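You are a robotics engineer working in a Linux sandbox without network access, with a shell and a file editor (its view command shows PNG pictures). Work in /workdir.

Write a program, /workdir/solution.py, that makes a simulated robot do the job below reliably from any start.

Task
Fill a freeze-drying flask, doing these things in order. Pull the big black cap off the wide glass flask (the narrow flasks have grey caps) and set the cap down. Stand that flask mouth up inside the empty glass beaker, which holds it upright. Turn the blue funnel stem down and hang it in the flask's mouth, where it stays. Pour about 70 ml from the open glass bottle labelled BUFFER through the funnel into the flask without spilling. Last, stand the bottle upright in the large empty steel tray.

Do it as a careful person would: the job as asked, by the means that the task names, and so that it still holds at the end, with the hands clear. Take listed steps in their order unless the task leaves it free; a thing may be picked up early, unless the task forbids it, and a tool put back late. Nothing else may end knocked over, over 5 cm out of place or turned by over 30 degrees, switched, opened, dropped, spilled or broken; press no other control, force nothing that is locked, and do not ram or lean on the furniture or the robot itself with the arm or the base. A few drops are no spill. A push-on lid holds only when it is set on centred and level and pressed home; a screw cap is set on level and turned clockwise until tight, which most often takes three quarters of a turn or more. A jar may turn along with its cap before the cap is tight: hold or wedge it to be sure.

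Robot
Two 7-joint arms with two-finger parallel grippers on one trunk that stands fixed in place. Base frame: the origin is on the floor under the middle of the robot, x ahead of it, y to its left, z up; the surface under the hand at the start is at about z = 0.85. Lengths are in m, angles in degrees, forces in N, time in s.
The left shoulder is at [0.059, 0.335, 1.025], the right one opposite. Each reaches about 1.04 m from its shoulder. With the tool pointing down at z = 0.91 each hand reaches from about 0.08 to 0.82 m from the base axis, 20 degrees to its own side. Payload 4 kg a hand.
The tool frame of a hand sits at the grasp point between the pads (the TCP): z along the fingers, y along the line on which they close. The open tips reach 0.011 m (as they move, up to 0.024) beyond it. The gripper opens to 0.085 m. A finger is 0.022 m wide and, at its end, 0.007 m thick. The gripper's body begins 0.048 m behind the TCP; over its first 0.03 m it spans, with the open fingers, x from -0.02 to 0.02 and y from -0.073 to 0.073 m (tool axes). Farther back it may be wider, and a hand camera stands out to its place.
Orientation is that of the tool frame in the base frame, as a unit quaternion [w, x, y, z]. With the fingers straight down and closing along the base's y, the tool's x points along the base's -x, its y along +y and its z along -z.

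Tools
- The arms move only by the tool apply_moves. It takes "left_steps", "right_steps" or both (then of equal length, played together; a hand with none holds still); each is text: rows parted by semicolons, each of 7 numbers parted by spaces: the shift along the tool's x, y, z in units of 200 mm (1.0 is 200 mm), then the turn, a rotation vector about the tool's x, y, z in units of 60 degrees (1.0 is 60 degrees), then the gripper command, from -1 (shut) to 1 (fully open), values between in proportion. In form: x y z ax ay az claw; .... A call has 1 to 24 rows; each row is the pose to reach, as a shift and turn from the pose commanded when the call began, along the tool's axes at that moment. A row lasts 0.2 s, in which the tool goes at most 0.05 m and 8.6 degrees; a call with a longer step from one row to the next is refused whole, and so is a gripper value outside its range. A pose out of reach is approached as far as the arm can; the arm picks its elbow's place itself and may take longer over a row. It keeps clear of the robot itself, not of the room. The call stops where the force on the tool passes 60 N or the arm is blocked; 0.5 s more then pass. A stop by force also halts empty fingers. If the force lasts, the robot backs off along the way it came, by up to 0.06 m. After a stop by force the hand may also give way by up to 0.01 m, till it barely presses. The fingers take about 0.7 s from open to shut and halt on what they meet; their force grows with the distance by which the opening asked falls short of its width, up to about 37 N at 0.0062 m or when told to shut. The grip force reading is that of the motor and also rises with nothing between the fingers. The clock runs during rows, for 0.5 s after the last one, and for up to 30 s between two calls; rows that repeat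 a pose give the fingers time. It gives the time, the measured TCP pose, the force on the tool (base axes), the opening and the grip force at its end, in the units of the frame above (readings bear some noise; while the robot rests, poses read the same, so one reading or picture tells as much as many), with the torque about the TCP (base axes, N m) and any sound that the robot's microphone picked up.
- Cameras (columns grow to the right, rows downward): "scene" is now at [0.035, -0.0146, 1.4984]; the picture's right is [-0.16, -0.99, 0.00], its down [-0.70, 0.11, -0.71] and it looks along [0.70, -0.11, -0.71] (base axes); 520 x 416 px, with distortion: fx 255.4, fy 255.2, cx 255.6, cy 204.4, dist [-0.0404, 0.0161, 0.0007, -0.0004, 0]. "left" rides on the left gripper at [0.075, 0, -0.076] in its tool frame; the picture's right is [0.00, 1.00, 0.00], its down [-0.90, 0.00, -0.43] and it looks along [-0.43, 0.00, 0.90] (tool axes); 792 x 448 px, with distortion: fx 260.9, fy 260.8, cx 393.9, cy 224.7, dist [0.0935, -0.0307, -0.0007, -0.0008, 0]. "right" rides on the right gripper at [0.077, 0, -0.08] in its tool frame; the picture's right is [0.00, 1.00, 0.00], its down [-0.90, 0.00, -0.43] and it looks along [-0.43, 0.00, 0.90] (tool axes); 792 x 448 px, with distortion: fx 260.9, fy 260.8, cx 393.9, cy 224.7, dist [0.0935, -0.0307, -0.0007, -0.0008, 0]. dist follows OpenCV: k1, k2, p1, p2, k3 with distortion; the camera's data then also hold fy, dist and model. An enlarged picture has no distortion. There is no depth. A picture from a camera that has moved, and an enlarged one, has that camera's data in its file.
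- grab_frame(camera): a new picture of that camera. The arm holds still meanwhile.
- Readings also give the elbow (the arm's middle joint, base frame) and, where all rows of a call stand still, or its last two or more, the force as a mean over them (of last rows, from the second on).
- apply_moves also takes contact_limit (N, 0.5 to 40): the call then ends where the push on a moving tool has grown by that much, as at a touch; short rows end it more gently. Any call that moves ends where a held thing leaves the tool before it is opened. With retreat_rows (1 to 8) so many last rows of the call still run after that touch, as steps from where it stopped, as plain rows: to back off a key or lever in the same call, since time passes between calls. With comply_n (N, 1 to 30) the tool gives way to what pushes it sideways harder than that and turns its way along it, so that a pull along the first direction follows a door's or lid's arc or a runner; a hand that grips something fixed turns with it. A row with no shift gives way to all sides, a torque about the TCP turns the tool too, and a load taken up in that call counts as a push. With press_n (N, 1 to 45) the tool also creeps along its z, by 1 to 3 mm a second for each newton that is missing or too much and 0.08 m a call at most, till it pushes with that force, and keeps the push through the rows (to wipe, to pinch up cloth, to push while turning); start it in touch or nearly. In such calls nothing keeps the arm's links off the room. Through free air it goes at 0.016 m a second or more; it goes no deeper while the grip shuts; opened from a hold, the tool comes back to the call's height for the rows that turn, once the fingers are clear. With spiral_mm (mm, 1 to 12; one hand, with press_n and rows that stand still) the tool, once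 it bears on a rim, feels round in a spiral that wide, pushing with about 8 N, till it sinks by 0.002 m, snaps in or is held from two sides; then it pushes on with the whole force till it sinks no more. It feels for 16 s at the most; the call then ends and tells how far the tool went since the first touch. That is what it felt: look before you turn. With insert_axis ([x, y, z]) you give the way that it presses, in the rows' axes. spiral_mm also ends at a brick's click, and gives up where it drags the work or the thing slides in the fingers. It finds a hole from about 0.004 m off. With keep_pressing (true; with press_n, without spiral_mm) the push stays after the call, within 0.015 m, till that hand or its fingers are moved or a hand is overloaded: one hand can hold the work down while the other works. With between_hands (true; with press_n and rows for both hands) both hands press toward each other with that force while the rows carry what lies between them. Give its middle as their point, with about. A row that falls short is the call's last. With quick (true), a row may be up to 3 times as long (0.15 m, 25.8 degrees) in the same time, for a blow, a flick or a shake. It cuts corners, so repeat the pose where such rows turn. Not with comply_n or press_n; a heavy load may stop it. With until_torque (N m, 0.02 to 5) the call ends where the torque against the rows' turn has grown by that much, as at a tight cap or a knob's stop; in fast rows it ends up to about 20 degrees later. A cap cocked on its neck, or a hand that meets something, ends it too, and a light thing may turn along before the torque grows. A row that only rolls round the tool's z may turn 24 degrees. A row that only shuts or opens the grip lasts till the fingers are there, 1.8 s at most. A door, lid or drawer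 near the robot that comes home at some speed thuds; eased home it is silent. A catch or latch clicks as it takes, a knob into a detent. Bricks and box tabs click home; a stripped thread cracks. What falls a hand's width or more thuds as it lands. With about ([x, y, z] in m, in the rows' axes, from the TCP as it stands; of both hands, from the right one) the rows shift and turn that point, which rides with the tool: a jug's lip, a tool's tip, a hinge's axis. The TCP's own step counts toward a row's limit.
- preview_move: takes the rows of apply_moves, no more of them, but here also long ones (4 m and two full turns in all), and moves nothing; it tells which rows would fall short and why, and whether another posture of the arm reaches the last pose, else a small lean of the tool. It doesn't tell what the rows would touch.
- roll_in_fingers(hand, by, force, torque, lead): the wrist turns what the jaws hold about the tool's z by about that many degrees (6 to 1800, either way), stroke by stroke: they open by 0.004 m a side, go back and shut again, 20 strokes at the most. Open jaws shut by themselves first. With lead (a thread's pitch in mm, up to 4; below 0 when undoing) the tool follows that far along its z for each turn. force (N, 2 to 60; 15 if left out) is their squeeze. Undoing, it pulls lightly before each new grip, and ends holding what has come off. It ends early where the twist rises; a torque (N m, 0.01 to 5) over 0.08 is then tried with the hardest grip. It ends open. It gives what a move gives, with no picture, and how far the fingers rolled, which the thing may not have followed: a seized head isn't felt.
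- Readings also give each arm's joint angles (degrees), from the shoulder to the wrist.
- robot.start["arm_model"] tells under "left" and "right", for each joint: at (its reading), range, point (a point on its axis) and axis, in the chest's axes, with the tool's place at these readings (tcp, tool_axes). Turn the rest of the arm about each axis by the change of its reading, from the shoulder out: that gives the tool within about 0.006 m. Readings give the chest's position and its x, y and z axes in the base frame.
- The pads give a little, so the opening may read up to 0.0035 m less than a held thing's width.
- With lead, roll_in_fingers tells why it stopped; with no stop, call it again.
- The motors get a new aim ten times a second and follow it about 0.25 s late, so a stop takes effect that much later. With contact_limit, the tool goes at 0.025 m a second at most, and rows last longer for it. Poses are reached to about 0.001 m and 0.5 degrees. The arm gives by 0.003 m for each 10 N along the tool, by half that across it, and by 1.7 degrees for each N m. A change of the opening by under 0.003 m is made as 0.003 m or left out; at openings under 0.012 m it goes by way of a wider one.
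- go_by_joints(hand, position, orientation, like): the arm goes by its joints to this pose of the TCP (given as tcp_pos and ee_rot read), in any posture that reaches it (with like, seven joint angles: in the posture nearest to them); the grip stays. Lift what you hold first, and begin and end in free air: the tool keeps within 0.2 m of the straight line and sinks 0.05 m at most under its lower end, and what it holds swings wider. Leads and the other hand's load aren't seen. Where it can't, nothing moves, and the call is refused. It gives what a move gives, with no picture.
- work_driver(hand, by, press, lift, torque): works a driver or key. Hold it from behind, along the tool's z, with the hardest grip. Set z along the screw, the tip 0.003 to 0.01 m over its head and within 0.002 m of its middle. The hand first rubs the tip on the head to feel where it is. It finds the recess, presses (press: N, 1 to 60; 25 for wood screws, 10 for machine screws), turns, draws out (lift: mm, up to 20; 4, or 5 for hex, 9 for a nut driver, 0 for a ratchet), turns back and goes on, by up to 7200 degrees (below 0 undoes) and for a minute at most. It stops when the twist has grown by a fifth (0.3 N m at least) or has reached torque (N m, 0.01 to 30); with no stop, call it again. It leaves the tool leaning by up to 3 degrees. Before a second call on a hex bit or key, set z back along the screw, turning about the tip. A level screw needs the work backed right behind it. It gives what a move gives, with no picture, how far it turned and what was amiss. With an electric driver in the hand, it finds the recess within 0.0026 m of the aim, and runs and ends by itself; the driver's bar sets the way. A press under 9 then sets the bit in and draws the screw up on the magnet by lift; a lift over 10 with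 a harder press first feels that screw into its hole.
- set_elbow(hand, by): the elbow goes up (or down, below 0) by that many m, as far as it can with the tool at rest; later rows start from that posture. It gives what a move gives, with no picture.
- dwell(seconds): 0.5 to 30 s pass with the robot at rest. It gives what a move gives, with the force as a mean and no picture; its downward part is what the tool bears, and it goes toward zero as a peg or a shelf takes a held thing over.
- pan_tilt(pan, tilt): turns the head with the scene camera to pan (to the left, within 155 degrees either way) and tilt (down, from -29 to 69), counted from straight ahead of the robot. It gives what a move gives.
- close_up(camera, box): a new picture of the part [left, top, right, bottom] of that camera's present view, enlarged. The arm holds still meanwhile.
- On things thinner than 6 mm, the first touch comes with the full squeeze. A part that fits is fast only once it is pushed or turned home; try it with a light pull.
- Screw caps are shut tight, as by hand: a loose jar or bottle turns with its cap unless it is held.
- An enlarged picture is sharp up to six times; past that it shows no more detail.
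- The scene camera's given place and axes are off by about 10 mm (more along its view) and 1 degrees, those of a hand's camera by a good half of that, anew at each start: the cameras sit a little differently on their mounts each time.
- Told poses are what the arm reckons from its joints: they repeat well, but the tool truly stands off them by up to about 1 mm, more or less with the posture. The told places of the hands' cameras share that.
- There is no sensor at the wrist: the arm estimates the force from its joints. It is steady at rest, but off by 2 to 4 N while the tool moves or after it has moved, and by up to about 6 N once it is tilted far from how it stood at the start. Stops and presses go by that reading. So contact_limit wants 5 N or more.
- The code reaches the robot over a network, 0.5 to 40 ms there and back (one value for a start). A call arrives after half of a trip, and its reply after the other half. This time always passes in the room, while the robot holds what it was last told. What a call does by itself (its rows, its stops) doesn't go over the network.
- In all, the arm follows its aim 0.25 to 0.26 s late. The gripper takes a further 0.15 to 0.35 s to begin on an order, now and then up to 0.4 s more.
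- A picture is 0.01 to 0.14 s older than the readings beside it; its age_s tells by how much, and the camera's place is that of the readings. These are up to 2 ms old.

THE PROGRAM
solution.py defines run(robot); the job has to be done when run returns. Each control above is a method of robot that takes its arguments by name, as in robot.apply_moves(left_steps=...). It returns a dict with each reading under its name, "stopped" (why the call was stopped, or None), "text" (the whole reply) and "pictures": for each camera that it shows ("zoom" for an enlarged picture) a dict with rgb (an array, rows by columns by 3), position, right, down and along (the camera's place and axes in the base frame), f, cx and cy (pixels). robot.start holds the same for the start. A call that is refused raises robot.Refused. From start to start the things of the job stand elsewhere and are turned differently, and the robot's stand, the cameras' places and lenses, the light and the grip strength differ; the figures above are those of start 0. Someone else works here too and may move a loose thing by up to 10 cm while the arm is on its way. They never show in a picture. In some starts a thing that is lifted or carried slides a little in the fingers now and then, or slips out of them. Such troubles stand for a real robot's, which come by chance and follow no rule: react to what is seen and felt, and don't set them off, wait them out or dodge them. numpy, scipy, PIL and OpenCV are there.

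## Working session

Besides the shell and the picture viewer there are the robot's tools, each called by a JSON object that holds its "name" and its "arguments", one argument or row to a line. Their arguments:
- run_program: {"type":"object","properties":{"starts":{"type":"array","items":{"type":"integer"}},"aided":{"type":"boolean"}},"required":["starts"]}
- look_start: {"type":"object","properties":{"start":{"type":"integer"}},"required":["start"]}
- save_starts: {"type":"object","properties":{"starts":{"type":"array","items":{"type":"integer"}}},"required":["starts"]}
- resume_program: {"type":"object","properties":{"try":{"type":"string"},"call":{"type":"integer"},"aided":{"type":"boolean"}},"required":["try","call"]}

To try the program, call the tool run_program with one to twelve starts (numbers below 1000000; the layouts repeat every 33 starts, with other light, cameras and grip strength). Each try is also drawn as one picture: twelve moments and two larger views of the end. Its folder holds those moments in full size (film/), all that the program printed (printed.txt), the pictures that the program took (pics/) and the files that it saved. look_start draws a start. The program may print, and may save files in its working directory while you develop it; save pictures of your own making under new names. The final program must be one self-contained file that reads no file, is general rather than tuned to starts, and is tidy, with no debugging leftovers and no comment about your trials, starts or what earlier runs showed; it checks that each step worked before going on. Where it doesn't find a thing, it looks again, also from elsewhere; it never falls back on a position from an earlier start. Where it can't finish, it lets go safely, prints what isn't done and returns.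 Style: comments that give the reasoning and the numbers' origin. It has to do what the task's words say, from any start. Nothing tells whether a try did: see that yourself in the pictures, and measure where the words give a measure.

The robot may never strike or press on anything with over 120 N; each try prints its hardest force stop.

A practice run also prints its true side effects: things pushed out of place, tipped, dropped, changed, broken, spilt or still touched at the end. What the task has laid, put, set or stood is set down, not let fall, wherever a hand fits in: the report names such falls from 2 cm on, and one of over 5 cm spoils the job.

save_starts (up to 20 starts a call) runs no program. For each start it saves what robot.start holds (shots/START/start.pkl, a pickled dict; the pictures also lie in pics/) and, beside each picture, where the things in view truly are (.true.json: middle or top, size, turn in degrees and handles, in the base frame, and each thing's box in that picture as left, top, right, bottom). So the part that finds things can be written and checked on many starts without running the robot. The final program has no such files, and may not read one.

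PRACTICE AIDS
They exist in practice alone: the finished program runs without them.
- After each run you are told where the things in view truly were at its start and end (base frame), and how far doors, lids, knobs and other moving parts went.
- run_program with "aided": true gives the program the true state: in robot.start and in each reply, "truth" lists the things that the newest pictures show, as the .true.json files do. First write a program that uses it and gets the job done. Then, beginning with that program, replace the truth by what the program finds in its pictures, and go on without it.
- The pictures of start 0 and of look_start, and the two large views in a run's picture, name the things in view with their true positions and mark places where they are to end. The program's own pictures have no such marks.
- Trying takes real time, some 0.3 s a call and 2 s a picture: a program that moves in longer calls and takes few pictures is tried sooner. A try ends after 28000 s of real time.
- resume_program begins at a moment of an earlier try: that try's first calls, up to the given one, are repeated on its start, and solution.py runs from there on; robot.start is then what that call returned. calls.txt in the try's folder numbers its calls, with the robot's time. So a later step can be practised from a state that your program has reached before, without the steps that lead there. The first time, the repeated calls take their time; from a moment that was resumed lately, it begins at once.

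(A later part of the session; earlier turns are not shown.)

```bash
cd /workdir && cat src/p6.py
```

```text
# ---------------------------------------------------------------- the amount in the flask

WANTED = 70.0
BORE = 0.0275                         # the flask's inner radius: its wall is 2 mm thick
ML_PER_DEGREE = 6.3                   # what the bottle gives near 90 degrees of tilt; 7.5 at the most


def flask_volume(height):
    """The ml in the flask at a level over its foot: its bottom takes 3.5 mm and its rounding 8.6 ml."""
    return math.pi * BORE ** 2 * (height - 0.0035) * 1e6 - 8.6


def read_flask(empty, now, foot):
    """Compare two views of the flask from one place: (whether it is wet, its ml or None).

    Liquid darkens what is seen through its surface and brightens what is seen through its
    side, so that its front edge is a clear step in the difference of the pictures.  A second
    such step lies at the rounded bottom, and hides levels under 20 mm.
    """
    heights = np.arange(0, 0.07, 0.00025)
    facing = heading_of(empty.eye - foot)
    wall = foot + heights[:, None, None] * UP + BORE * np.array([level(facing + a) for a in range(-50, 51)])
    profiles = []
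    for aside in np.arange(-0.004, 0.0045, 0.001):    # the flask has this much play in the beaker
        points = wall + aside * level(facing + 90)
        change = now.sample('grey', now.pixels(points)) - empty.sample('grey', empty.pixels(points))
        change -= np.median(change[:12])
        # Medians along the edge pass over print, graduations and glints.
        profiles.append(sum(np.median(-gaussian_filter1d(change, s, axis=0, order=1), 1) * s * 1.25 for s in (2.5, 6)))
    wet = np.percentile(abs(gaussian_filter1d(change, 3, axis=0))[30:200, 20:-20], 85) > 0.04
    steps = max(profiles, key=lambda p: p[heights > 0.02].max()) * (heights > 0.02) * (heights < 0.065)
    print('   steps', round(float(np.percentile(abs(gaussian_filter1d(change, 3, axis=0))[30:200, 20:-20], 85)), 3),
          round(steps.max(), 3), heights[steps.argmax()], end=' ')
    if not wet or steps.max() < 0.045:
        return wet, None
    # The 4 mm of glass in front, of index 1.47, make the edge seem lower than it is.
    height = heights[steps.argmax()]
    down = math.radians(90 - angle_between(empty.eye - wall[steps.argmax(), 50], UP))
    return wet, flask_volume(height + 0.004 * (math.tan(down) - math.tan(math.asin(math.sin(down) / 1.47))))


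# ---------------------------------------------------------------- the job

TRIES = 5
FUNNEL_SEAT = 0.055                   # the hung funnel's rim stands this far over the flask's


class Job(Cell):

    def __init__(self, robot):
        super().__init__(robot)
        self.poured = 0.0

    def pick(self, arm, thing, choices, path, opening, width, clutter=True):
        """Take a thing off the bench.  `path` gives a far look, a near look and the grasp."""
        for _ in range(TRIES + 2):
            if thing.lost:
                self.hunt(thing)
            self.park(self.other(arm))
            key = arm.reach(choices(), lambda key: [*path(key), moved(path(key)[2], UP * 0.14)],
                            self.room(arm, thing, clutter=clutter), opening)
            arm.set_opening(opening)
            if not self.confirm(thing, [self.look(arm)]):
                continue
            arm.slide(path(key)[1])
            if not self.confirm(thing, [self.look(arm)]):
                continue
            _, near, grasp = path(key)
            if arm.slide(grasp, feel=8) and arm.grip(thing, width):
                hold, lay = arm.hold, thing.pose
                arm.shift(UP * 0.03, step=0.01)
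                arm.rise()
                if self.gauge(arm, [self.look(arm)]) and np.linalg.norm((arm.hold @ inverse(hold))[:3, 3]) < 0.012:
                    return
                # It has slid in the fingers: put it back and take it anew.
                print('  regrip', thing.name)
                arm.slide(moved(grasp, -UP * 0.003), feel=5)
                arm.release(opening)
                thing.pose = lay
            arm.slide(near)
        raise Trouble(f'the {thing.name} could not be gripped')

    def meet(self, grasp, opening, thing, width):
        """The right hand grips what the left holds.  `grasp` gives its pose and the way back from it."""
        left, right = self.left, self.right

        def path(_=None):
            T, back = grasp()
            return [moved(T, back * 0.13), moved(T, back * 0.06), T]

        for _ in range(TRIES):
            # The hands' places to each other are fixed by design; the room must be clear.
            right.reach({0: 0}, path, ([bench_up_to(TALLEST), MAST, *self.furniture], []))
            right.set_opening(opening)
            for leg in (1, 2):
                if not (self.gauge(left, [self.look(left), self.look(right)]) and right.slide(path()[leg], feel=8)):
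                    break
            else:
                if thing is self.cap:
                    thing.pose = self.flask.pose @ pose([0, 0, CAP_SEAT])
                if right.grip(thing, width):
                    return
            right.slide(path()[0])
        raise Trouble(f'the right hand could not take the {thing.name}')

    def set_down(self, arm, T):
        """Lower the load to a pose till it touches; tells whether that was at the right height."""
        if arm.slide(moved(T, UP * 0.012), feel=6):
            arm.slide(moved(T, -UP * 0.012), step=0.004, feel=5)
        return -0.011 < (arm.pose - T)[2, 3] < 0.008

    # ---- flask and cap

    def present_flask(self):
        """Have the flask in the left hand in front of the trunk, its mouth 50 degrees up toward the right."""
        left, flask = self.left, self.flask

        def path(pitch):
            # Across the flask's middle, leaning back toward its foot for reach, so that the
            # camera looks at the cap.  Under 55 degrees the palm would meet the glass.
            axes = tool(heading_of(flask.axis), pitch)
            T = backed(pose(at(flask.pose, 0, 0, 0.06), axes), np.interp(pitch, [55, 65], [0.007, 0.003]))
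            return [backed(T, 0.18), backed(T, 0.07), T]

        if left.load is not flask:
            # Open to 76 mm only: a narrow flask lies close beside it.
            self.pick(left, flask, lambda: {p: abs(p - 67) / 10 for p in (55, 60, 65, 70, 80, 90, 100)},
                      path, 0.076, 0.059, clutter=False)
        left.go(pose([0.48, 0.05, 1.14], tool(-90, math.degrees(math.atan2(left.hold[0, 2], left.hold[2, 2])) - 50)))

    def on_flask(self, height, back):
        """The right hand's grasp at this height of the flask, 40 degrees off its axis.

        The camera then looks along the axis, and the hand can stand the load up at pitch 50.
        """
        axis = self.flask.axis
        over = unit(UP - axis * axis[2])
        fingers = -axis * math.cos(math.radians(40)) + over * math.sin(math.radians(40))
        return pose(at(self.flask.pose, 0, 0, height) - over * back, axes_of(fingers, UP))

    def pull_cap(self):
        left, right, flask = self.left, self.right, self.flask
        self.present_flask()
        for _ in range(TRIES):
            self.meet(lambda: (T := self.on_flask(0.155, 0), -T[:3, 2]), 0.06, self.cap, 0.036)
            seated, self.sounds = right.pose, ''
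            right.shift(flask.axis * 0.036, step=0.004)       # the skirt overlaps the neck by 11 mm
            flask.shape, flask.sure = FLASK, 0.25
            views = [self.look(left)]
            if self.gauge(left, views) or 'pop' in self.sounds:
                self.gauge(right, views)
                right.shift(flask.axis * 0.05)
                return
            flask.shape, flask.sure = CAPPED_FLASK, 0.35
            right.slide(seated, feel=8)
            right.release(0.06)
            right.slide(backed(right.pose, 0.13))
        raise Trouble('the cap would not come off')

    def put_cap(self):
        """Stand the cap on the bare corner of the cardboard."""
        right, cap = self.right, self.cap
        spots = {(x, y): at(self.sheet.pose, x, y, 0) for x in (0.06, 0.11, 0.16, 0.21) for y in (0.07, 0.13, 0.19)}

        def path(key):
            T = right.placing(spots[key[0]], key[1])
            return [moved(T, UP * 0.18), moved(T, UP * 0.08), T]

        for _ in range(TRIES):
            if right.load is not cap:                 # it has dropped, and is down
                return
            # Far from the bottle, so that the hand has room there later.
            choices = {(spot, heading): -min(np.linalg.norm(place - self.bottle.place), 0.3) / 0.05
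                       for spot, place in spots.items() for heading in range(0, 91, 15)}
            key = right.reach(choices, path, self.room(right))
            views = [self.look(right)]
            if not self.confirm(None, views):
                continue
            right.slide(path(key)[1])
            if self.set_down(right, path(key)[2]):
                right.release(0.06)
                right.shift(UP * 0.08)
                cap.pose = pose(spots[key[0]])
                if not self.make_sure(lambda views: cap.find(views, cap.pose), cap.place):
                    raise Trouble('the cap is not where it was set down')
                return
            del spots[key[0]]
        raise Trouble('no free spot was found for the cap')

    def pass_flask(self):
        left, right = self.left, self.right
        if left.load is not self.flask:
            self.present_flask()
        # At the neck, so that the pads end 12 mm over the beaker's rim.
        self.meet(lambda: (self.on_flask(0.124, 0.004), self.flask.axis), 0.075, self.flask, 0.052)
        left.release()
        left.slide(backed(left.pose, 0.15))

    def stand_flask(self):
        left, right, flask, beaker = self.left, self.right, self.flask, self.beaker

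        def path(heading):
            T = right.placing(beaker.place + UP * 0.004, heading)     # the beaker's bottom is 4 mm thick
            return [moved(T, UP * 0.17), moved(T, UP * 0.11), T]

        if right.load is not flask:
            self.pass_flask()
        for _ in range(TRIES):
            self.park(left)
            # The flask may swing between the pads.  With the right hand heading forward, the left
            # camera can see that from the side.
            heading = right.reach({h: abs(h - 15) / 25 for h in range(-30, 151, 15)}, path, self.room(right, beaker))
            self.watch(left, beaker.place + UP * 0.11, 30, heading)
            if self.aim(path, heading, lambda views: self.confirm(beaker, views), beaker.place + UP * 0.14):
                if self.set_down(right, path(heading)[2]):
                    right.release(0.075)
                    right.shift(UP * 0.08)
                    flask.base = beaker
                    if not self.make_sure(self.see_flask, beaker.place + UP * 0.1):
                        raise Trouble('the flask is not seen in the beaker')
                    return
                right.slide(path(heading)[1])
        raise Trouble('the flask would not go into the beaker')

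    def aim(self, path, key, check, target, spread=None):
        """From the path's first pose to its second, correcting for the goal and the hold as seen at both."""
        for _ in range(2):
            views = [self.look(self.left, target, 0.3), self.look(self.right)]
            if not (check(views) and self.gauge(self.right, views, spread)):
                return False
            self.right.slide(path(key)[1])
        return True

    def see_flask(self, views):
        """Update the beaker and the flask that stands in it; tells whether the flask is there."""
        beaker, flask = self.beaker, self.flask
        if not beaker.find(views, beaker.pose):
            return False
        # Only its rim is clear of the beaker's glass.
        match = fit(FLASK.parts[:1], pose(beaker.place + UP * 0.004), [view.of(flask) for view in views],
                    [0.003, 0.003, 0.001, 0, 0, 0])
        flask.pose = match.pose
        return flask.seen(match)

    # ---- funnel

    def take_funnel(self):
        funnel = self.funnel

        def choices():
            # The right hand will pinch the wall on the side of the tool's +y: the tab must be elsewhere.
            return {(heading, pitch): (90 - pitch) / 10 + 0.5 * (tool(heading, 90)[:, 1] @ funnel.pose[:3, 0])
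                    for heading in range(-180, 180, 15) for pitch in (90, 75, 60)
                    if angle_between(tool(heading, 90)[:, 1], funnel.pose[:3, 0]) > 60}

        def path(key):
            T = pose(at(funnel.pose, 0, 0, 0.102), tool(*key))
            return [moved(T, UP * 0.18), moved(T, UP * 0.07), T]

        self.pick(self.left, funnel, choices, path, 0.05, 0.018)

    def pass_funnel(self):
        left, right, funnel = self.left, self.right, self.funnel

        def grasp():
            # The wall on the robot's side, 6 mm in from the rim.  Between the pads it comes to
            # lie 32 degrees off the axis.
            out = unit(np.cross(UP, funnel.axis))
            wall = funnel.axis * math.cos(math.radians(32)) - out * math.sin(math.radians(32))
            return pose(at(funnel.pose, 0, 0, 0.003) + out * 0.0555 + wall * 0.006, axes_of(wall, UP)), -wall

        if left.load is not funnel:
            self.take_funnel()
        left.go(pose([0.52, 0.16, 1.17], tool(-70, math.degrees(math.atan2(-left.hold[0, 2], -left.hold[2, 2])))))
        self.meet(grasp, 0.043, funnel, 0.008)
        left.release(0.05)
        left.slide(backed(left.pose, 0.1))
        self.gauge(right, [self.look(left), self.look(right)], PINCHED)
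        left.slide(backed(left.pose, 0.05))

    def hang_funnel(self):
        left, right, funnel, flask, beaker = self.left, self.right, self.funnel, self.flask, self.beaker

        def path(heading):
            # It is let go 3 mm over its seat: pushed home, it would tip flask and beaker.
            T = right.placing(at(flask.pose, 0, 0, FLASK.height + FUNNEL_SEAT + 0.003), heading, -UP)
            return [moved(T, UP * 0.115), moved(T, UP * 0.08), T, backed(T, 0.06)]

        if right.load is not funnel:
            self.pass_funnel()
        for _ in range(TRIES):
            self.park(left)
            heading = right.reach({h: 0 for h in range(-90, 211, 15)}, path, self.room(right, beaker, flask))
            self.watch(left, beaker.place + UP * 0.13, 30, heading)
            if self.aim(path, heading, lambda views: self.confirm(beaker, views) and self.see_flask(views),
                        beaker.place + UP * 0.17, PINCHED):
                right.slide(path(heading)[2], feel=6)
                if (right.pose - path(heading)[2])[2, 3] < 0.005:
                    right.release(0.024)
                    right.slide(backed(right.pose, 0.06), step=0.01)
                    funnel.base = beaker
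                    if not self.make_sure(self.see_funnel, funnel.middle):
                        funnel.base, funnel.lost = None, True
                        raise Trouble('the funnel did not stay in the flask')
                    return
                right.slide(path(heading)[1])
        raise Trouble('the funnel could not be hung')

    def see_funnel(self, views):
        """Update the hung funnel; tells whether it sits in the flask's mouth."""
        funnel, mouth = self.funnel, at(self.flask.pose, 0, 0, FLASK.height)
        match = funnel.fit(funnel.pose, views, [0.003, 0.003, 0.003, 5, 5, 0], pose(mouth))
        if not funnel.seen(match) or np.linalg.norm(at(match.pose, 0, 0, FUNNEL_SEAT) - mouth) > 0.014:
            return False
        funnel.adopt(match.pose, views)
        return True

    # ---- bottle

    def take_bottle(self):
        bottle = self.bottle

        def path(key):
            # At 54 mm, near the middle of its weight, and a little short of its axis for the palm's sake.
            T = pose(at(bottle.pose, 0, 0, 0.054) - 0.003 * level(key[0]), tool(*key))
            back = level(key[0])
            return [moved(T, UP * 0.15 - back * 0.11), moved(T, UP * 0.04 - back * 0.075), T]

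        if self.right.load is not bottle:
            choices = {(heading, pitch): (pitch - 24) / 8 for heading in range(-75, 166, 15) for pitch in (24, 30, 36)}
            self.pick(self.right, bottle, lambda: choices, path, 0.085, 0.07)

    def pouring(self, key, tilt):
        """The tool pose that has the bottle tilted over the funnel.

        `key` holds the fingers' heading, the way of the tilt from there, and extra height.  The lip
        closes in on the funnel as the bottle's belly swings up; the stream's arc takes up the last 18 mm.
        """
        heading, toward, extra = key
        way = level(heading + toward)
        lip = (self.funnel.place - way * np.interp(tilt, [0, 30, 50, 70], [0.115, 0.07, 0.025, 0.018])
               + UP * (extra + np.interp(tilt, [0, 30, 50, 70, 85, 100], [0.125, 0.09, 0.064, 0.04, 0.026, 0.02])))
        upright = self.right.placing(-UP * BOTTLE.height - way * 0.0185, heading)
        return pose(lip, turn(np.cross(UP, way), tilt)) @ upright

    def pour(self):
        left, right = self.left, self.right

        def path(key):
            return [self.pouring(key, tilt) for tilt in (0, 30, 50, 70, 85, 106)]

        def in_order():
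            views = [self.look(left), self.look(right)]
            return self.confirm(self.beaker, views) and self.see_funnel(views) and self.gauge(right, views)

        self.take_bottle()
        for _ in range(TRIES):
            self.park(left)
            key = right.reach({(h, t, e): e / 0.01 + (90 - abs(t)) / 50 for h in range(-15, 151, 15)
                               for t in (90, 65, -65, -90) for e in (0, 0.01)}, path, self.room(right))
            self.watch(left, self.flask.place + UP * 0.03, 30)
            if not in_order():
                continue
            # Even a full bottle keeps its contents up to 55 degrees.
            right.slide(*path(key)[:3], degrees=4)
            try:
                if in_order():
                    return self.dose(key)
            finally:
                tilt = angle_between(self.bottle.axis, UP)
                if right.load and tilt > 10:
                    right.slide(self.pouring(key, tilt - 8), degrees=1.5)
                    right.slide(*(self.pouring(key, t) for t in (85, 70, 50, 30, 0) if t < tilt - 8), degrees=4)
        raise Trouble('the bottle could not be brought over the funnel')

    def dose(self, key):
        """Tilt on in steps, each small enough not to overshoot, and read the flask after each."""
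        left, right, foot = self.left, self.right, self.flask.place
        empty = self.look(left, foot + UP * 0.035, 0.11)
        tilt, step, wet = 56.0, 4.0, False
        while self.poured < WANTED - 2.5:
            if tilt > 106:
                raise Trouble(f'the bottle gave only about {self.poured:.0f} ml')
            tilt += step
            right.slide(self.pouring(key, tilt), degrees=1)
            # The stream takes some seconds to die down, which matters only near the end.
            self.note(self.robot.dwell(seconds=2 if not wet else 4 if self.poured < 35 else 8))
            was_wet, (wet, amount) = wet, read_flask(empty, self.look(left, foot + UP * 0.035, 0.11), foot)
            wet = wet or was_wet
            # Where the level cannot be read, or reads absurdly, the bottle's geometry tells.
            guess = self.poured + ML_PER_DEGREE * step * (wet + was_wet) / 2
            self.poured = amount if amount is not None and abs(amount - guess) < 20 else guess
            print('tilt %.1f guess %.0f read' % (tilt, guess), amount and round(amount, 1))
            if wet:
                step = float(np.clip((WANTED - self.poured) / 7.5, 0.4, 3.0))

    def put_bottle(self):
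        left, right, bottle, tray = self.left, self.right, self.bottle, self.tray

        def path(heading):
            T = right.placing(tray.place + UP * 0.001, heading)
            return [moved(T, UP * 0.18), moved(T, UP * 0.045), T, moved(T, UP * 0.04 - level(heading) * 0.075)]

        def stands_in_tray(views):
            if not (bottle.find(views, bottle.pose) and tray.find(views, tray.pose)):
                return False
            # The tray's floor is 190 by 110 mm, and the bottle 70 mm wide.
            return (abs(at(inverse(tray.pose), *bottle.place)[:2]) < [0.062, 0.022]).all()

        self.take_bottle()
        for _ in range(TRIES):
            self.park(left)
            heading = right.reach({h: 0 for h in range(-75, 166, 15)}, path, self.room(right, tray))
            self.watch(left, tray.place, 45, heading)
            if self.aim(path, heading, lambda views: self.confirm(tray, views[:1]), tray.place + UP * 0.06):
                if self.set_down(right, path(heading)[2]):
                    right.release()
                    right.slide(path(heading)[3], step=0.01)
                    if not self.make_sure(stands_in_tray, tray.place):
                        raise Trouble('the bottle does not stand well in the tray')
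                    return
                right.slide(path(heading)[1])
        raise Trouble('the bottle could not be stood in the tray')


def run(robot):
    job = Job(robot)
    steps = [(job.survey, 'finding the things'), (job.pull_cap, 'pulling the cap off'),
             (job.put_cap, 'setting the cap down'), (job.stand_flask, 'standing the flask in the beaker'),
             (job.hang_funnel, 'hanging the funnel in the flask'), (job.pour, 'pouring 70 ml'),
             (job.put_bottle, 'standing the bottle in the tray')]
    for number, (step, _) in enumerate(steps):
        for _ in range(3):
            try:
                step()
                break
            except Trouble as trouble:
                print(f'Trouble: {trouble}.')
        else:
            print('Not done:', '; '.join(name for _, name in steps[number:]))
            return
    job.park(job.left)
    job.park(job.right)
    print(f'Done; the flask holds about {job.poured:.0f} ml.')
```

```bash
cd /workdir && cat src/dev.py mk.sh ed.py && cat show.py hold.py && sh mk.sh
```

```text
# ---- development wrapper (not part of the final program)
import pickle as _pickle, time as _time, traceback as _tb
np.set_printoptions(precision=4, suppress=True, linewidth=200)
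_LOG = []
_TRUTH = {}
class _Spy:
    def __init__(s, robot): s._r = robot; s.last = robot.start; s._t(robot.start)
    def _t(s, r):
        for t in r.get('truth') or []:
            if 'centre' in t: _TRUTH[t['name']] = t
    def __getattr__(s, k):
        f = getattr(s._r, k)
        if k in ('start', 'Refused'): return f
        def g(**kw):
            try: r = f(**kw)
            except s._r.Refused as e:
                print('  REFUSED', k, str(e)[:150]); raise
            s._t(r)
            if 'left_tcp_pos' in r: s.last = r
            _LOG.append(dict(call=k, kw=kw, reply={a: b for a, b in r.items() if a not in ('pictures', 'arm_model')},
                             pictures={a: {x: (cv2.imencode('.png', y)[1] if x == 'rgb' else y) for x, y in b.items()} for a, b in (r.get('pictures') or {}).items()}))
            if r.get('stopped') and 'contact_limit' not in kw: print('  STOPPED', len(_LOG), k, r['stopped'])
            if r.get('heard'): print('  heard', len(_LOG), r['heard'])
            return r
        return g
_run = run
def run(robot):
    t0 = _time.time(); c0 = _time.process_time()
    try: _run(_Spy(robot))
    except Exception: print(_tb.format_exc()[-1500:])
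    finally:
        _pickle.dump(_LOG, open('log.pkl', 'wb')); print('real %.0f cpu %.0f calls %d' % (_time.time() - t0, _time.process_time() - c0, len(_LOG)))
_FITS = []
_fit, _look = fit, Cell.look
_NAMES = {id(v.parts[0]): k for k, v in list(globals().items()) if isinstance(v, Shape)}
def fit(parts, T, views, *a, **k):
    m = _fit(parts, T, views, *a, **k)
    if 0 < len(views) < 6 and id(parts[0]) in _NAMES:
        import sys
        _FITS.append(dict(n=len(_LOG), name=_NAMES[id(parts[0])], nparts=len(parts), by='<'.join(sys._getframe(k).f_code.co_name[:7] for k in (2, 3, 4)), T0=T, T=m.pose, scores=m.scores, cover=m.cover, views=[v.call for v in views]))
    return m
def _looked(self, arm, *a, **k):
    v = _look(self, arm, *a, **k); v.call = len(_LOG); _LOG[-1]['mounts'] = dict(left=self.left.mount, right=self.right.mount); _LOG[0]['fits'] = _FITS
    return v
Cell.look = _looked
cat src/p[1-9].py > tmp/prog.py; if [ "$1" = final ]; then cp tmp/prog.py solution.py; else cat tmp/prog.py src/dev.py $1 > solution.py; fi; python -m py_compile solution.py; wc -l solution.py
def sub(f,old,new,cnt=1):
    f=f'/workdir/src/{f}.py'; s=open(f).read(); assert s.count(old)>=1,(f,old); open(f,'w').write(s.replace(old,new) if cnt==0 else s.replace(old,new,cnt))
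def span(f,a,b,new):
    f=f'/workdir/src/{f}.py'; s=open(f).read(); i=s.index(a); j=s.index(b,i) if b else len(s); open(f,'w').write(s[:i]+new+s[j:])
"""show.py run [from to]: list calls and fits;  show.py run -f i j k: overlay fits;  show.py run -p calls: pictures"""
from off import *
run=sys.argv[1]; run=run if '_' in run else os.path.basename(glob.glob(f'runs/{run}_*')[0])
L=pickle.load(open(f'runs/{run}/log.pkl','rb')); F=L[0].get('fits',[]); M=[e['mounts'] for e in L if 'mounts' in e]; M=M[-1] if M else None
TN={'FLASK':('wide glass flask',.0595),'CAPPED_FLASK':('wide glass flask',.0595),'CAP':('black flask cap',.027),'BEAKER':('lab beaker',.0475),'BOTTLE':('lab bottle',.068),'TRAY':('steel instrument tray',.011),'FUNNEL':('funnel',.0625)}
a=sys.argv[2:]
if a and a[0] in('-f','-p'):
    size=int(os.environ.get('S',400)); ims=[]
    for i in map(int,a[1:]):
        if a[0]=='-p':
            v=load(run,M,[i])[0][0]; im=bgr(v); k=size*(1.0 if v.zoom else 2.0)/im.shape[1]; im=cv2.resize(im,None,fx=k,fy=k,interpolation=cv2.INTER_AREA if k<1 else cv2.INTER_CUBIC); cv2.putText(im,str(i),(3,13),0,.45,(0,255,255),1); ims.append(im); continue
        f=F[i]; sh=getattr(P,f['name'])
        for v in load(run,M,f['views'])[0]:
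            px=[[v.pixels(carry(T,p.seen_from(at(inverse(T),*v.eye))[0])) for p in sh.parts[:f['nparts']]] for T in(f['T0'],f['T'])]
            allp=np.vstack(px[1]); H,W=v.rgb.shape[:2]; allp=np.clip(allp,0,[W,H]); c=(allp.max(0)+allp.min(0))/2; h=max((allp.max(0)-allp.min(0)).max()*.65,30); k=size/2/h
            A=np.array([[k,0,size/2-k*c[0]],[0,k,size/2-k*c[1]]]); im=cv2.warpAffine(bgr(v),A,(size,size),flags=cv2.INTER_CUBIC)
            if os.environ.get('G'): im=(255*(im/255)**float(os.environ['G'])).astype(np.uint8)
            for pp,col in zip(px,((0,0,255),(0,255,0))):
                q=np.vstack(pp); fr=v.sample('free',q[None])[0]>.99
                dots(im,q[fr]@A[:,:2].T+A[:,2],col,r=14 if col[1] else 8)
                if col[1]: dots(im,q[~fr]@A[:,:2].T+A[:,2],(0,200,255),r=10)
            cv2.putText(im,f"f{i} c{v.call} {v.side} {f['scores'].round(2)}",(3,13),0,.45,(0,255,255),1); ims.append(im)
    grid(ims,min(len(ims),int(os.environ.get('C',4 if a[0]=='-f' else 2))))
else:
    lo,hi=(int(a[0]),int(a[1])) if len(a)>1 else (0,9999); only='-o' in a; truth={}
    for i,e in enumerate(L,1):
        r=e['reply']; kw=e['kw']
        for t in r.get('truth') or []:
            if 'centre' in t: truth[t['name']]=t
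        if not lo<=i<=hi: continue
        if 'left_tcp_pos' in r and not only:
            s=kw.get('hand') or ('left' if 'left_steps' in kw else 'right')
            print(i,e['call'][:5],s[0],'t%.0f'%r['time'],np.round(r[s+'_tcp_pos'],3),'g%.4f'%r[s+'_finger_gap'],'F',np.round(r[s+'_force']).astype(int),r.get('stopped') and r['stopped'][:40] or '',r.get('heard') or '')
        for j,f in enumerate(F):
            if f['n']==i:
                nm,z=TN.get(f['name'],('',0)); c=at(f['T'],0,0,z); d=(c-at(f['T0'],0,0,z))*1000
                err=np.round((c-truth[nm]['centre'])*1000,1) if nm in truth else ''
                print(f"   f{j}",f['name'],f['by'],f['views'],'s',f['scores'].round(2),'c',f['cover'].round(1),'d',d.round(1),'%.1f°'%angle_between(f['T'][:3,2],f['T0'][:3,2]),'err',err)
"""hold.py runs: in-hand slides, drops and moved things according to the truth"""
import sys,pickle,numpy as np,glob
from scipy.spatial.transform import Rotation as Ro
np.set_printoptions(precision=0,suppress=True)
N=['wide glass flask','black flask cap','funnel','lab bottle','lab beaker','steel instrument tray']
for run in sys.argv[1:]:
    L=pickle.load(open(f'{run}/log.pkl','rb')); last={}; out=[]; r0=None
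    for i,e in enumerate(L,1):
        r=e['reply']
        if 'left_tcp_pos' in r: r0=r
        if r0 is None: continue
        for t in r.get('truth') or []:
            if t['name'] in N and 'centre' in t:
                c=np.array(t['centre']); st={'w':c}
                for s in('left','right'):
                    w,x,y,z=r0[s+'_ee_rot']; loc=Ro.from_quat([x,y,z,w]).inv().apply(c-r0[s+'_tcp_pos'])
                    if r0[s+'_grasp_force']>10 and np.linalg.norm(loc)<.11: st[s]=loc
                p=last.get(t['name'])
                if p:
                    hs=[s for s in('left','right') if s in st and s in p[0]]
                    if hs:
                        d=min(((st[s]-p[0][s])*1000 for s in hs),key=np.linalg.norm)
                        if np.linalg.norm(d)>3.5: out.append(f"{p[1]}-{i} {t['name'][-6:]} slid {hs[0][0]}{d} g{p[2][hs[0]+'_finger_gap']}>{r0[hs[0]+'_finger_gap']} tilt{t['tilt']}")
                    elif np.linalg.norm(c-p[0]['w'])>.008 and len(st)==1: out.append(f"{p[1]}-{i} {t['name'][-6:]} {'MOVED' if len(p[0])==1 else 'LEFT HAND'} {p[0]['w']*1000}>{c*1000} tilt{t['tilt']}")
                last[t['name']]=(st,i,r0)
    print(run[5:],*out,sep='\n   ')
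1791 solution.py
```

{"name": "run_program", "arguments": {
  "starts": [3,4,5,6],
  "aided": true
}}

```text
start 3: the program ran to its end; ended at 611 s after 283 calls; force stops 0; side effects: none; picture: runs/015_start3/film.png
truly, at the start (base frame, m): wide glass flask middle [0.76, 0.07, 0.885], turned -116.0 degrees; lab beaker middle [0.475, -0.058, 0.897], turned -77.0 degrees; funnel middle [0.429, 0.162, 0.912], turned 170.0 degrees; lab bottle middle [0.533, -0.246, 0.918], turned 91.0 degrees; steel instrument tray top [0.378, -0.264, 0.851], turned 64.0 degrees; steel instrument tray middle [0.378, -0.264, 0.861], turned 64.0 degrees
truly, at the end (base frame, m): wide glass flask middle [0.474, -0.06, 0.914], turned 96.0 degrees; lab beaker middle [0.474, -0.058, 0.897], turned -77.0 degrees; funnel middle [0.481, -0.054, 0.965], turned 37.0 degrees; lab bottle middle [0.378, -0.266, 0.919], turned 104.0 degrees; steel instrument tray top [0.378, -0.264, 0.851], turned 64.0 degrees
truly, parts that move: valve knob turns from 0 (shut) to 180 (open) degrees: -0 at the start, -0 to -0 on the way, -0 at the end; front carton flap turns from 0 (shut) to 180 (open) degrees: 104 at the start, 104 to 104 on the way, 104 at the end; back carton flap turns from 0 (shut) to 180 (open) degrees: 104 at the start, 104 to 104 on the way, 104 at the end; freeze dryer door turns from 0 (shut) to 115 (open) degrees: 0 at the start, 0 to 0 on the way, 0 at the end; valve knob turns from 0 (shut) to 180 (open) degrees: -0 at the start, -0 to -0 on the way, -0 at the end; valve knob turns from 0 (shut) to 180 (open) degrees: 0 at the start, 0 to 0 on the way, 0 at the end; cool key slides from 0 (shut) to 2 (open) mm: -0 at the start, -0 to -0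 on the way, -0 at the end; freeze dryer power switch turns from 11 (shut) to -11 (open) degrees: 11 at the start, 11 to 11 on the way, 11 at the end
  heard 54 pop
   steps 0.01 0.004 0.0615 tilt 60.0 guess 0 read None
   steps 0.013 0.004 0.06275 tilt 64.0 guess 0 read None
   steps 0.01 0.004 0.06175 tilt 68.0 guess 0 read None
   steps 0.013 0.005 0.06175 tilt 72.0 guess 0 read None
   steps 0.01 0.004 0.06075 tilt 76.0 guess 0 read None
   steps 0.011 0.004 0.0585 tilt 80.0 guess 0 read None
   steps 0.011 0.004 0.05825 tilt 84.0 guess 0 read None
   steps 0.07 0.033 0.0265 tilt 88.0 guess 13 read None
   steps 0.21 0.143 0.02025 tilt 91.0 guess 22 read 33.6
   steps 0.235 0.135 0.03075 tilt 94.0 guess 43 read 58.4
   steps 0.272 0.273 0.03375 tilt 95.6 guess 63 read 65.5
   steps 0.273 0.332 0.035 tilt 96.2 guess 67 read 68.4
  REFUSED go_by_joints it found no way there; nothing moved
  REFUSED go_by_joints it found no way there; nothing moved
Done; the flask holds about 68 ml.
real 805 cpu 106 calls 281

start 4: the program ran to its end; ended at 526 s after 245 calls; force stops 0; side effects: none; picture: runs/015_start4/film.png
truly, at the start (base frame, m): wide glass flask middle [0.76, 0.12, 0.885], turned -116.0 degrees; lab beaker middle [0.472, 0.286, 0.897], turned 64.0 degrees; funnel middle [0.391, 0.156, 0.912], turned -176.0 degrees; lab bottle middle [0.528, -0.133, 0.918], turned -37.0 degrees; steel instrument tray top [0.436, -0.297, 0.851], turned 165.0 degrees; steel instrument tray middle [0.436, -0.297, 0.861], turned 165.0 degrees; cap middle [0.63, -0.32, 0.863], turned -90.0 degrees
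truly, at the end (base frame, m): wide glass flask middle [0.472, 0.288, 0.914], turned 108.0 degrees; lab beaker middle [0.472, 0.286, 0.897], turned 63.0 degrees; funnel middle [0.476, 0.295, 0.965], turned 58.0 degrees; lab bottle middle [0.437, -0.289, 0.919], turned -39.0 degrees; steel instrument tray top [0.436, -0.297, 0.851], turned 165.0 degrees
truly, parts that move: valve knob turns from 0 (shut) to 180 (open) degrees: -0 at the start, -0 to -0 on the way, -0 at the end; freeze dryer door turns from 0 (shut) to 115 (open) degrees: 0 at the start, 0 to 0 on the way, 0 at the end; valve knob turns from 0 (shut) to 180 (open) degrees: -0 at the start, -0 to -0 on the way, -0 at the end; valve knob turns from 0 (shut) to 180 (open) degrees: 0 at the start, 0 to 0 on the way, 0 at the end; freeze dryer power switch turns from 11 (shut) to -11 (open) degrees: 11 at the start, 11 to 11 on the way, 11 at the end; cool key slides from 0 (shut) to 2 (open) mm: -0 at the start, -0 to -0 on the way, -0 at the end
  heard 54 pop
  REFUSED go_by_joints it found no way there; nothing moved
  REFUSED go_by_joints it found no way there; nothing moved
  REFUSED go_by_joints it found no way there; nothing moved
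  REFUSED go_by_joints it found no way there; nothing moved
  REFUSED go_by_joints it found no way there; nothing moved
  REFUSED go_by_joints it found no way there; nothing moved
   steps 0.02 0.007 0.0575 tilt 60.0 guess 0 read None
   steps 0.022 0.006 0.029750000000000002 tilt 64.0 guess 0 read None
   steps 0.022 0.006 0.05225 tilt 68.0 guess 0 read None
   steps 0.023 0.006 0.02825 tilt 72.0 guess 0 read None
   steps 0.022 0.007 0.03175 tilt 76.0 guess 0 read None
   steps 0.023 0.006 0.035500000000000004 tilt 80.0 guess 0 read None
   steps 0.021 0.006 0.04 tilt 84.0 guess 0 read None
   steps 0.223 0.069 0.03425 tilt 88.0 guess 13 read 66.6
   steps 0.239 0.163 0.0285 tilt 91.0 guess 22 read 53.1
   steps 0.249 0.211 0.036000000000000004 tilt 94.0 guess 31 read 70.8
   steps 0.244 0.173 0.0425 tilt 97.0 guess 41 read 86.1
   steps 0.192 0.225 0.04925 tilt 100.0 guess 50 read 102.1
   steps 0.224 0.185 0.051500000000000004 tilt 102.6 guess 59 read 107.4
   steps 0.234 0.181 0.0525 tilt 104.1 guess 63 read 109.7
   steps 0.223 0.177 0.05325 tilt 105.0 guess 66 read 111.5
   steps 0.23 0.173 0.05425 tilt 105.5 guess 68 read 113.9
  REFUSED go_by_joints it found no way there; nothing moved
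Done; the flask holds about 68 ml.
real 708 cpu 79 calls 238

start 5: the program ran to its end; ended at 532 s after 248 calls; force stops 0; side effects: none; picture: runs/015_start5/film.png
truly, at the start (base frame, m): wide glass flask middle [0.76, 0.07, 0.885], turned -116.0 degrees; lab beaker middle [0.387, 0.0, 0.897], turned -39.0 degrees; funnel middle [0.52, 0.252, 0.912], turned -67.0 degrees; lab bottle middle [0.711, -0.381, 0.918], turned -159.0 degrees; steel instrument tray top [0.381, -0.327, 0.851], turned 115.0 degrees; steel instrument tray middle [0.381, -0.327, 0.861], turned 115.0 degrees; cap middle [0.63, -0.37, 0.863], turned -90.0 degrees; long-port rubber valve middle [0.713, 0.174, 0.869], turned -170.0 degrees; white tabbed stopper middle [0.718, 0.281, 0.865], turned 115.0 degrees; white tabbed stopper middle [0.713, 0.302, 0.862], turned -10.0 degrees; valve knob middle [0.734, 0.132, 0.869], turned to -0.0 degrees (shut 0.0, open 180.0); white tabbed stopper middle [0.706, 0.327, 0.863], turned 53.0 degrees; white tabbed stopper middle [0.738, 0.285, 0.863], turned 72.0 degrees; white tabbed stopper middle [0.726, 0.32, 0.863], turned -11.0 degrees; white tabbed stopper middle [0.734, 0.304, 0.863], turned -8.0 degrees; small zip bag middle [0.741, 0.299, 0.86]
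truly, at the end (base frame, m): wide glass flask middle [0.385, -0.007, 0.914], turned 96.0 degrees; lab beaker middle [0.384, -0.005, 0.897], turned -38.0 degrees; funnel middle [0.394, -0.007, 0.966], turned 6.0 degrees; lab bottle middle [0.38, -0.326, 0.919], turned -38.0 degrees; steel instrument tray top [0.381, -0.327, 0.851], turned 115.0 degrees; steel instrument tray middle [0.381, -0.327, 0.861], turned 115.0 degrees
truly, parts that move: valve knob turns from 0 (shut) to 180 (open) degrees: -0 at the start, -0 to -0 on the way, -0 at the end; front carton flap turns from 0 (shut) to 180 (open) degrees: 104 at the start, 104 to 104 on the way, 104 at the end; back carton flap turns from 0 (shut) to 180 (open) degrees: 104 at the start, 104 to 104 on the way, 104 at the end; freeze dryer door turns from 0 (shut) to 115 (open) degrees: 0 at the start, 0 to 0 on the way, 0 at the end; valve knob turns from 0 (shut) to 180 (open) degrees: -0 at the start, -0 to -0 on the way, -0 at the end; valve knob turns from 0 (shut) to 180 (open) degrees: 0 at the start, 0 to 0 on the way, 0 at the end; cool key slides from 0 (shut) to 2 (open) mm: -0 at the start, -0 to -0 on the way, -0 at the end; freeze dryer power switch turns from 11 (shut) to -11 (open) degrees: 11 at the start, 11 to 11 on the way, 11 at the end
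  heard 54 pop
  REFUSED go_by_joints it found no way there; nothing moved
  REFUSED go_by_joints it found no way there; nothing moved
  REFUSED go_by_joints it found no way there; nothing moved
  REFUSED go_by_joints it found no way there; nothing moved
  REFUSED go_by_joints it found no way there; nothing moved
  REFUSED go_by_joints it found no way there; nothing moved
  REFUSED go_by_joints it found no way there; nothing moved
   steps 0.01 0.003 0.02825 tilt 60.0 guess 0 read None
   steps 0.013 0.002 0.0285 tilt 64.0 guess 0 read None
   steps 0.013 0.003 0.0225 tilt 68.0 guess 0 read None
   steps 0.013 0.003 0.02225 tilt 72.0 guess 0 read None
   steps 0.01 0.003 0.025 tilt 76.0 guess 0 read None
   steps 0.011 0.002 0.02775 tilt 80.0 guess 0 read None
   steps 0.013 0.003 0.021750000000000002 tilt 84.0 guess 0 read None
   steps 0.131 0.065 0.03475 tilt 88.0 guess 13 read 67.9
   steps 0.212 0.181 0.02475 tilt 91.0 guess 22 read 44.3
   steps 0.235 0.22 0.03475 tilt 94.0 guess 31 read 67.9
   steps 0.252 0.223 0.03975 tilt 97.0 guess 41 read 79.7
   steps 0.228 0.305 0.0465 tilt 100.0 guess 50 read 95.6
   steps 0.202 0.257 0.04925 tilt 102.6 guess 59 read 102.1
   steps 0.193 0.232 0.05025 tilt 104.1 guess 63 read 104.5
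   steps 0.218 0.182 0.04975 tilt 105.0 guess 66 read 103.3
   steps 0.209 0.175 0.05 tilt 105.5 guess 68 read 103.9
  REFUSED go_by_joints it found no way there; nothing moved
Done; the flask holds about 68 ml.
real 681 cpu 69 calls 240

start 6: the program ran to its end; ended at 124 s after 46 calls; force stops 0; side effects: none; picture: runs/015_start6/film.png
truly, at the start (base frame, m): wide glass flask middle [0.81, 0.07, 0.885], turned -116.0 degrees; lab beaker middle [0.59, -0.207, 0.897], turned -95.0 degrees; funnel middle [0.476, 0.17, 0.912], turned 95.0 degrees; lab bottle middle [0.508, -0.395, 0.918], turned -111.0 degrees; steel instrument tray top [0.43, -0.195, 0.851], turned 61.0 degrees; steel instrument tray middle [0.43, -0.195, 0.861], turned 61.0 degrees
truly, at the end (base frame, m): wide glass flask middle [0.81, 0.07, 0.885], turned -116.0 degrees; lab beaker middle [0.59, -0.207, 0.897], turned -95.0 degrees; funnel middle [0.476, 0.17, 0.912], turned 95.0 degrees; lab bottle middle [0.508, -0.395, 0.918], turned -111.0 degrees; steel instrument tray top [0.43, -0.195, 0.851], turned 61.0 degrees
truly, parts that move: valve knob turns from 0 (shut) to 180 (open) degrees: -0 at the start, -0 to -0 on the way, -0 at the end; front carton flap turns from 0 (shut) to 180 (open) degrees: 104 at the start, 104 to 104 on the way, 104 at the end; freeze dryer door turns from 0 (shut) to 115 (open) degrees: 0 at the start, 0 to 0 on the way, 0 at the end
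Trouble: the left arm has no clear way to where it is needed.
Trouble: the left arm has no clear way to where it is needed.
Trouble: the left arm has no clear way to where it is needed.
Not done: pulling the cap off; setting the cap down; standing the flask in the beaker; hanging the funnel in the flask; pouring 70 ml; standing the bottle in the tray
real 120 cpu 33 calls 46
```

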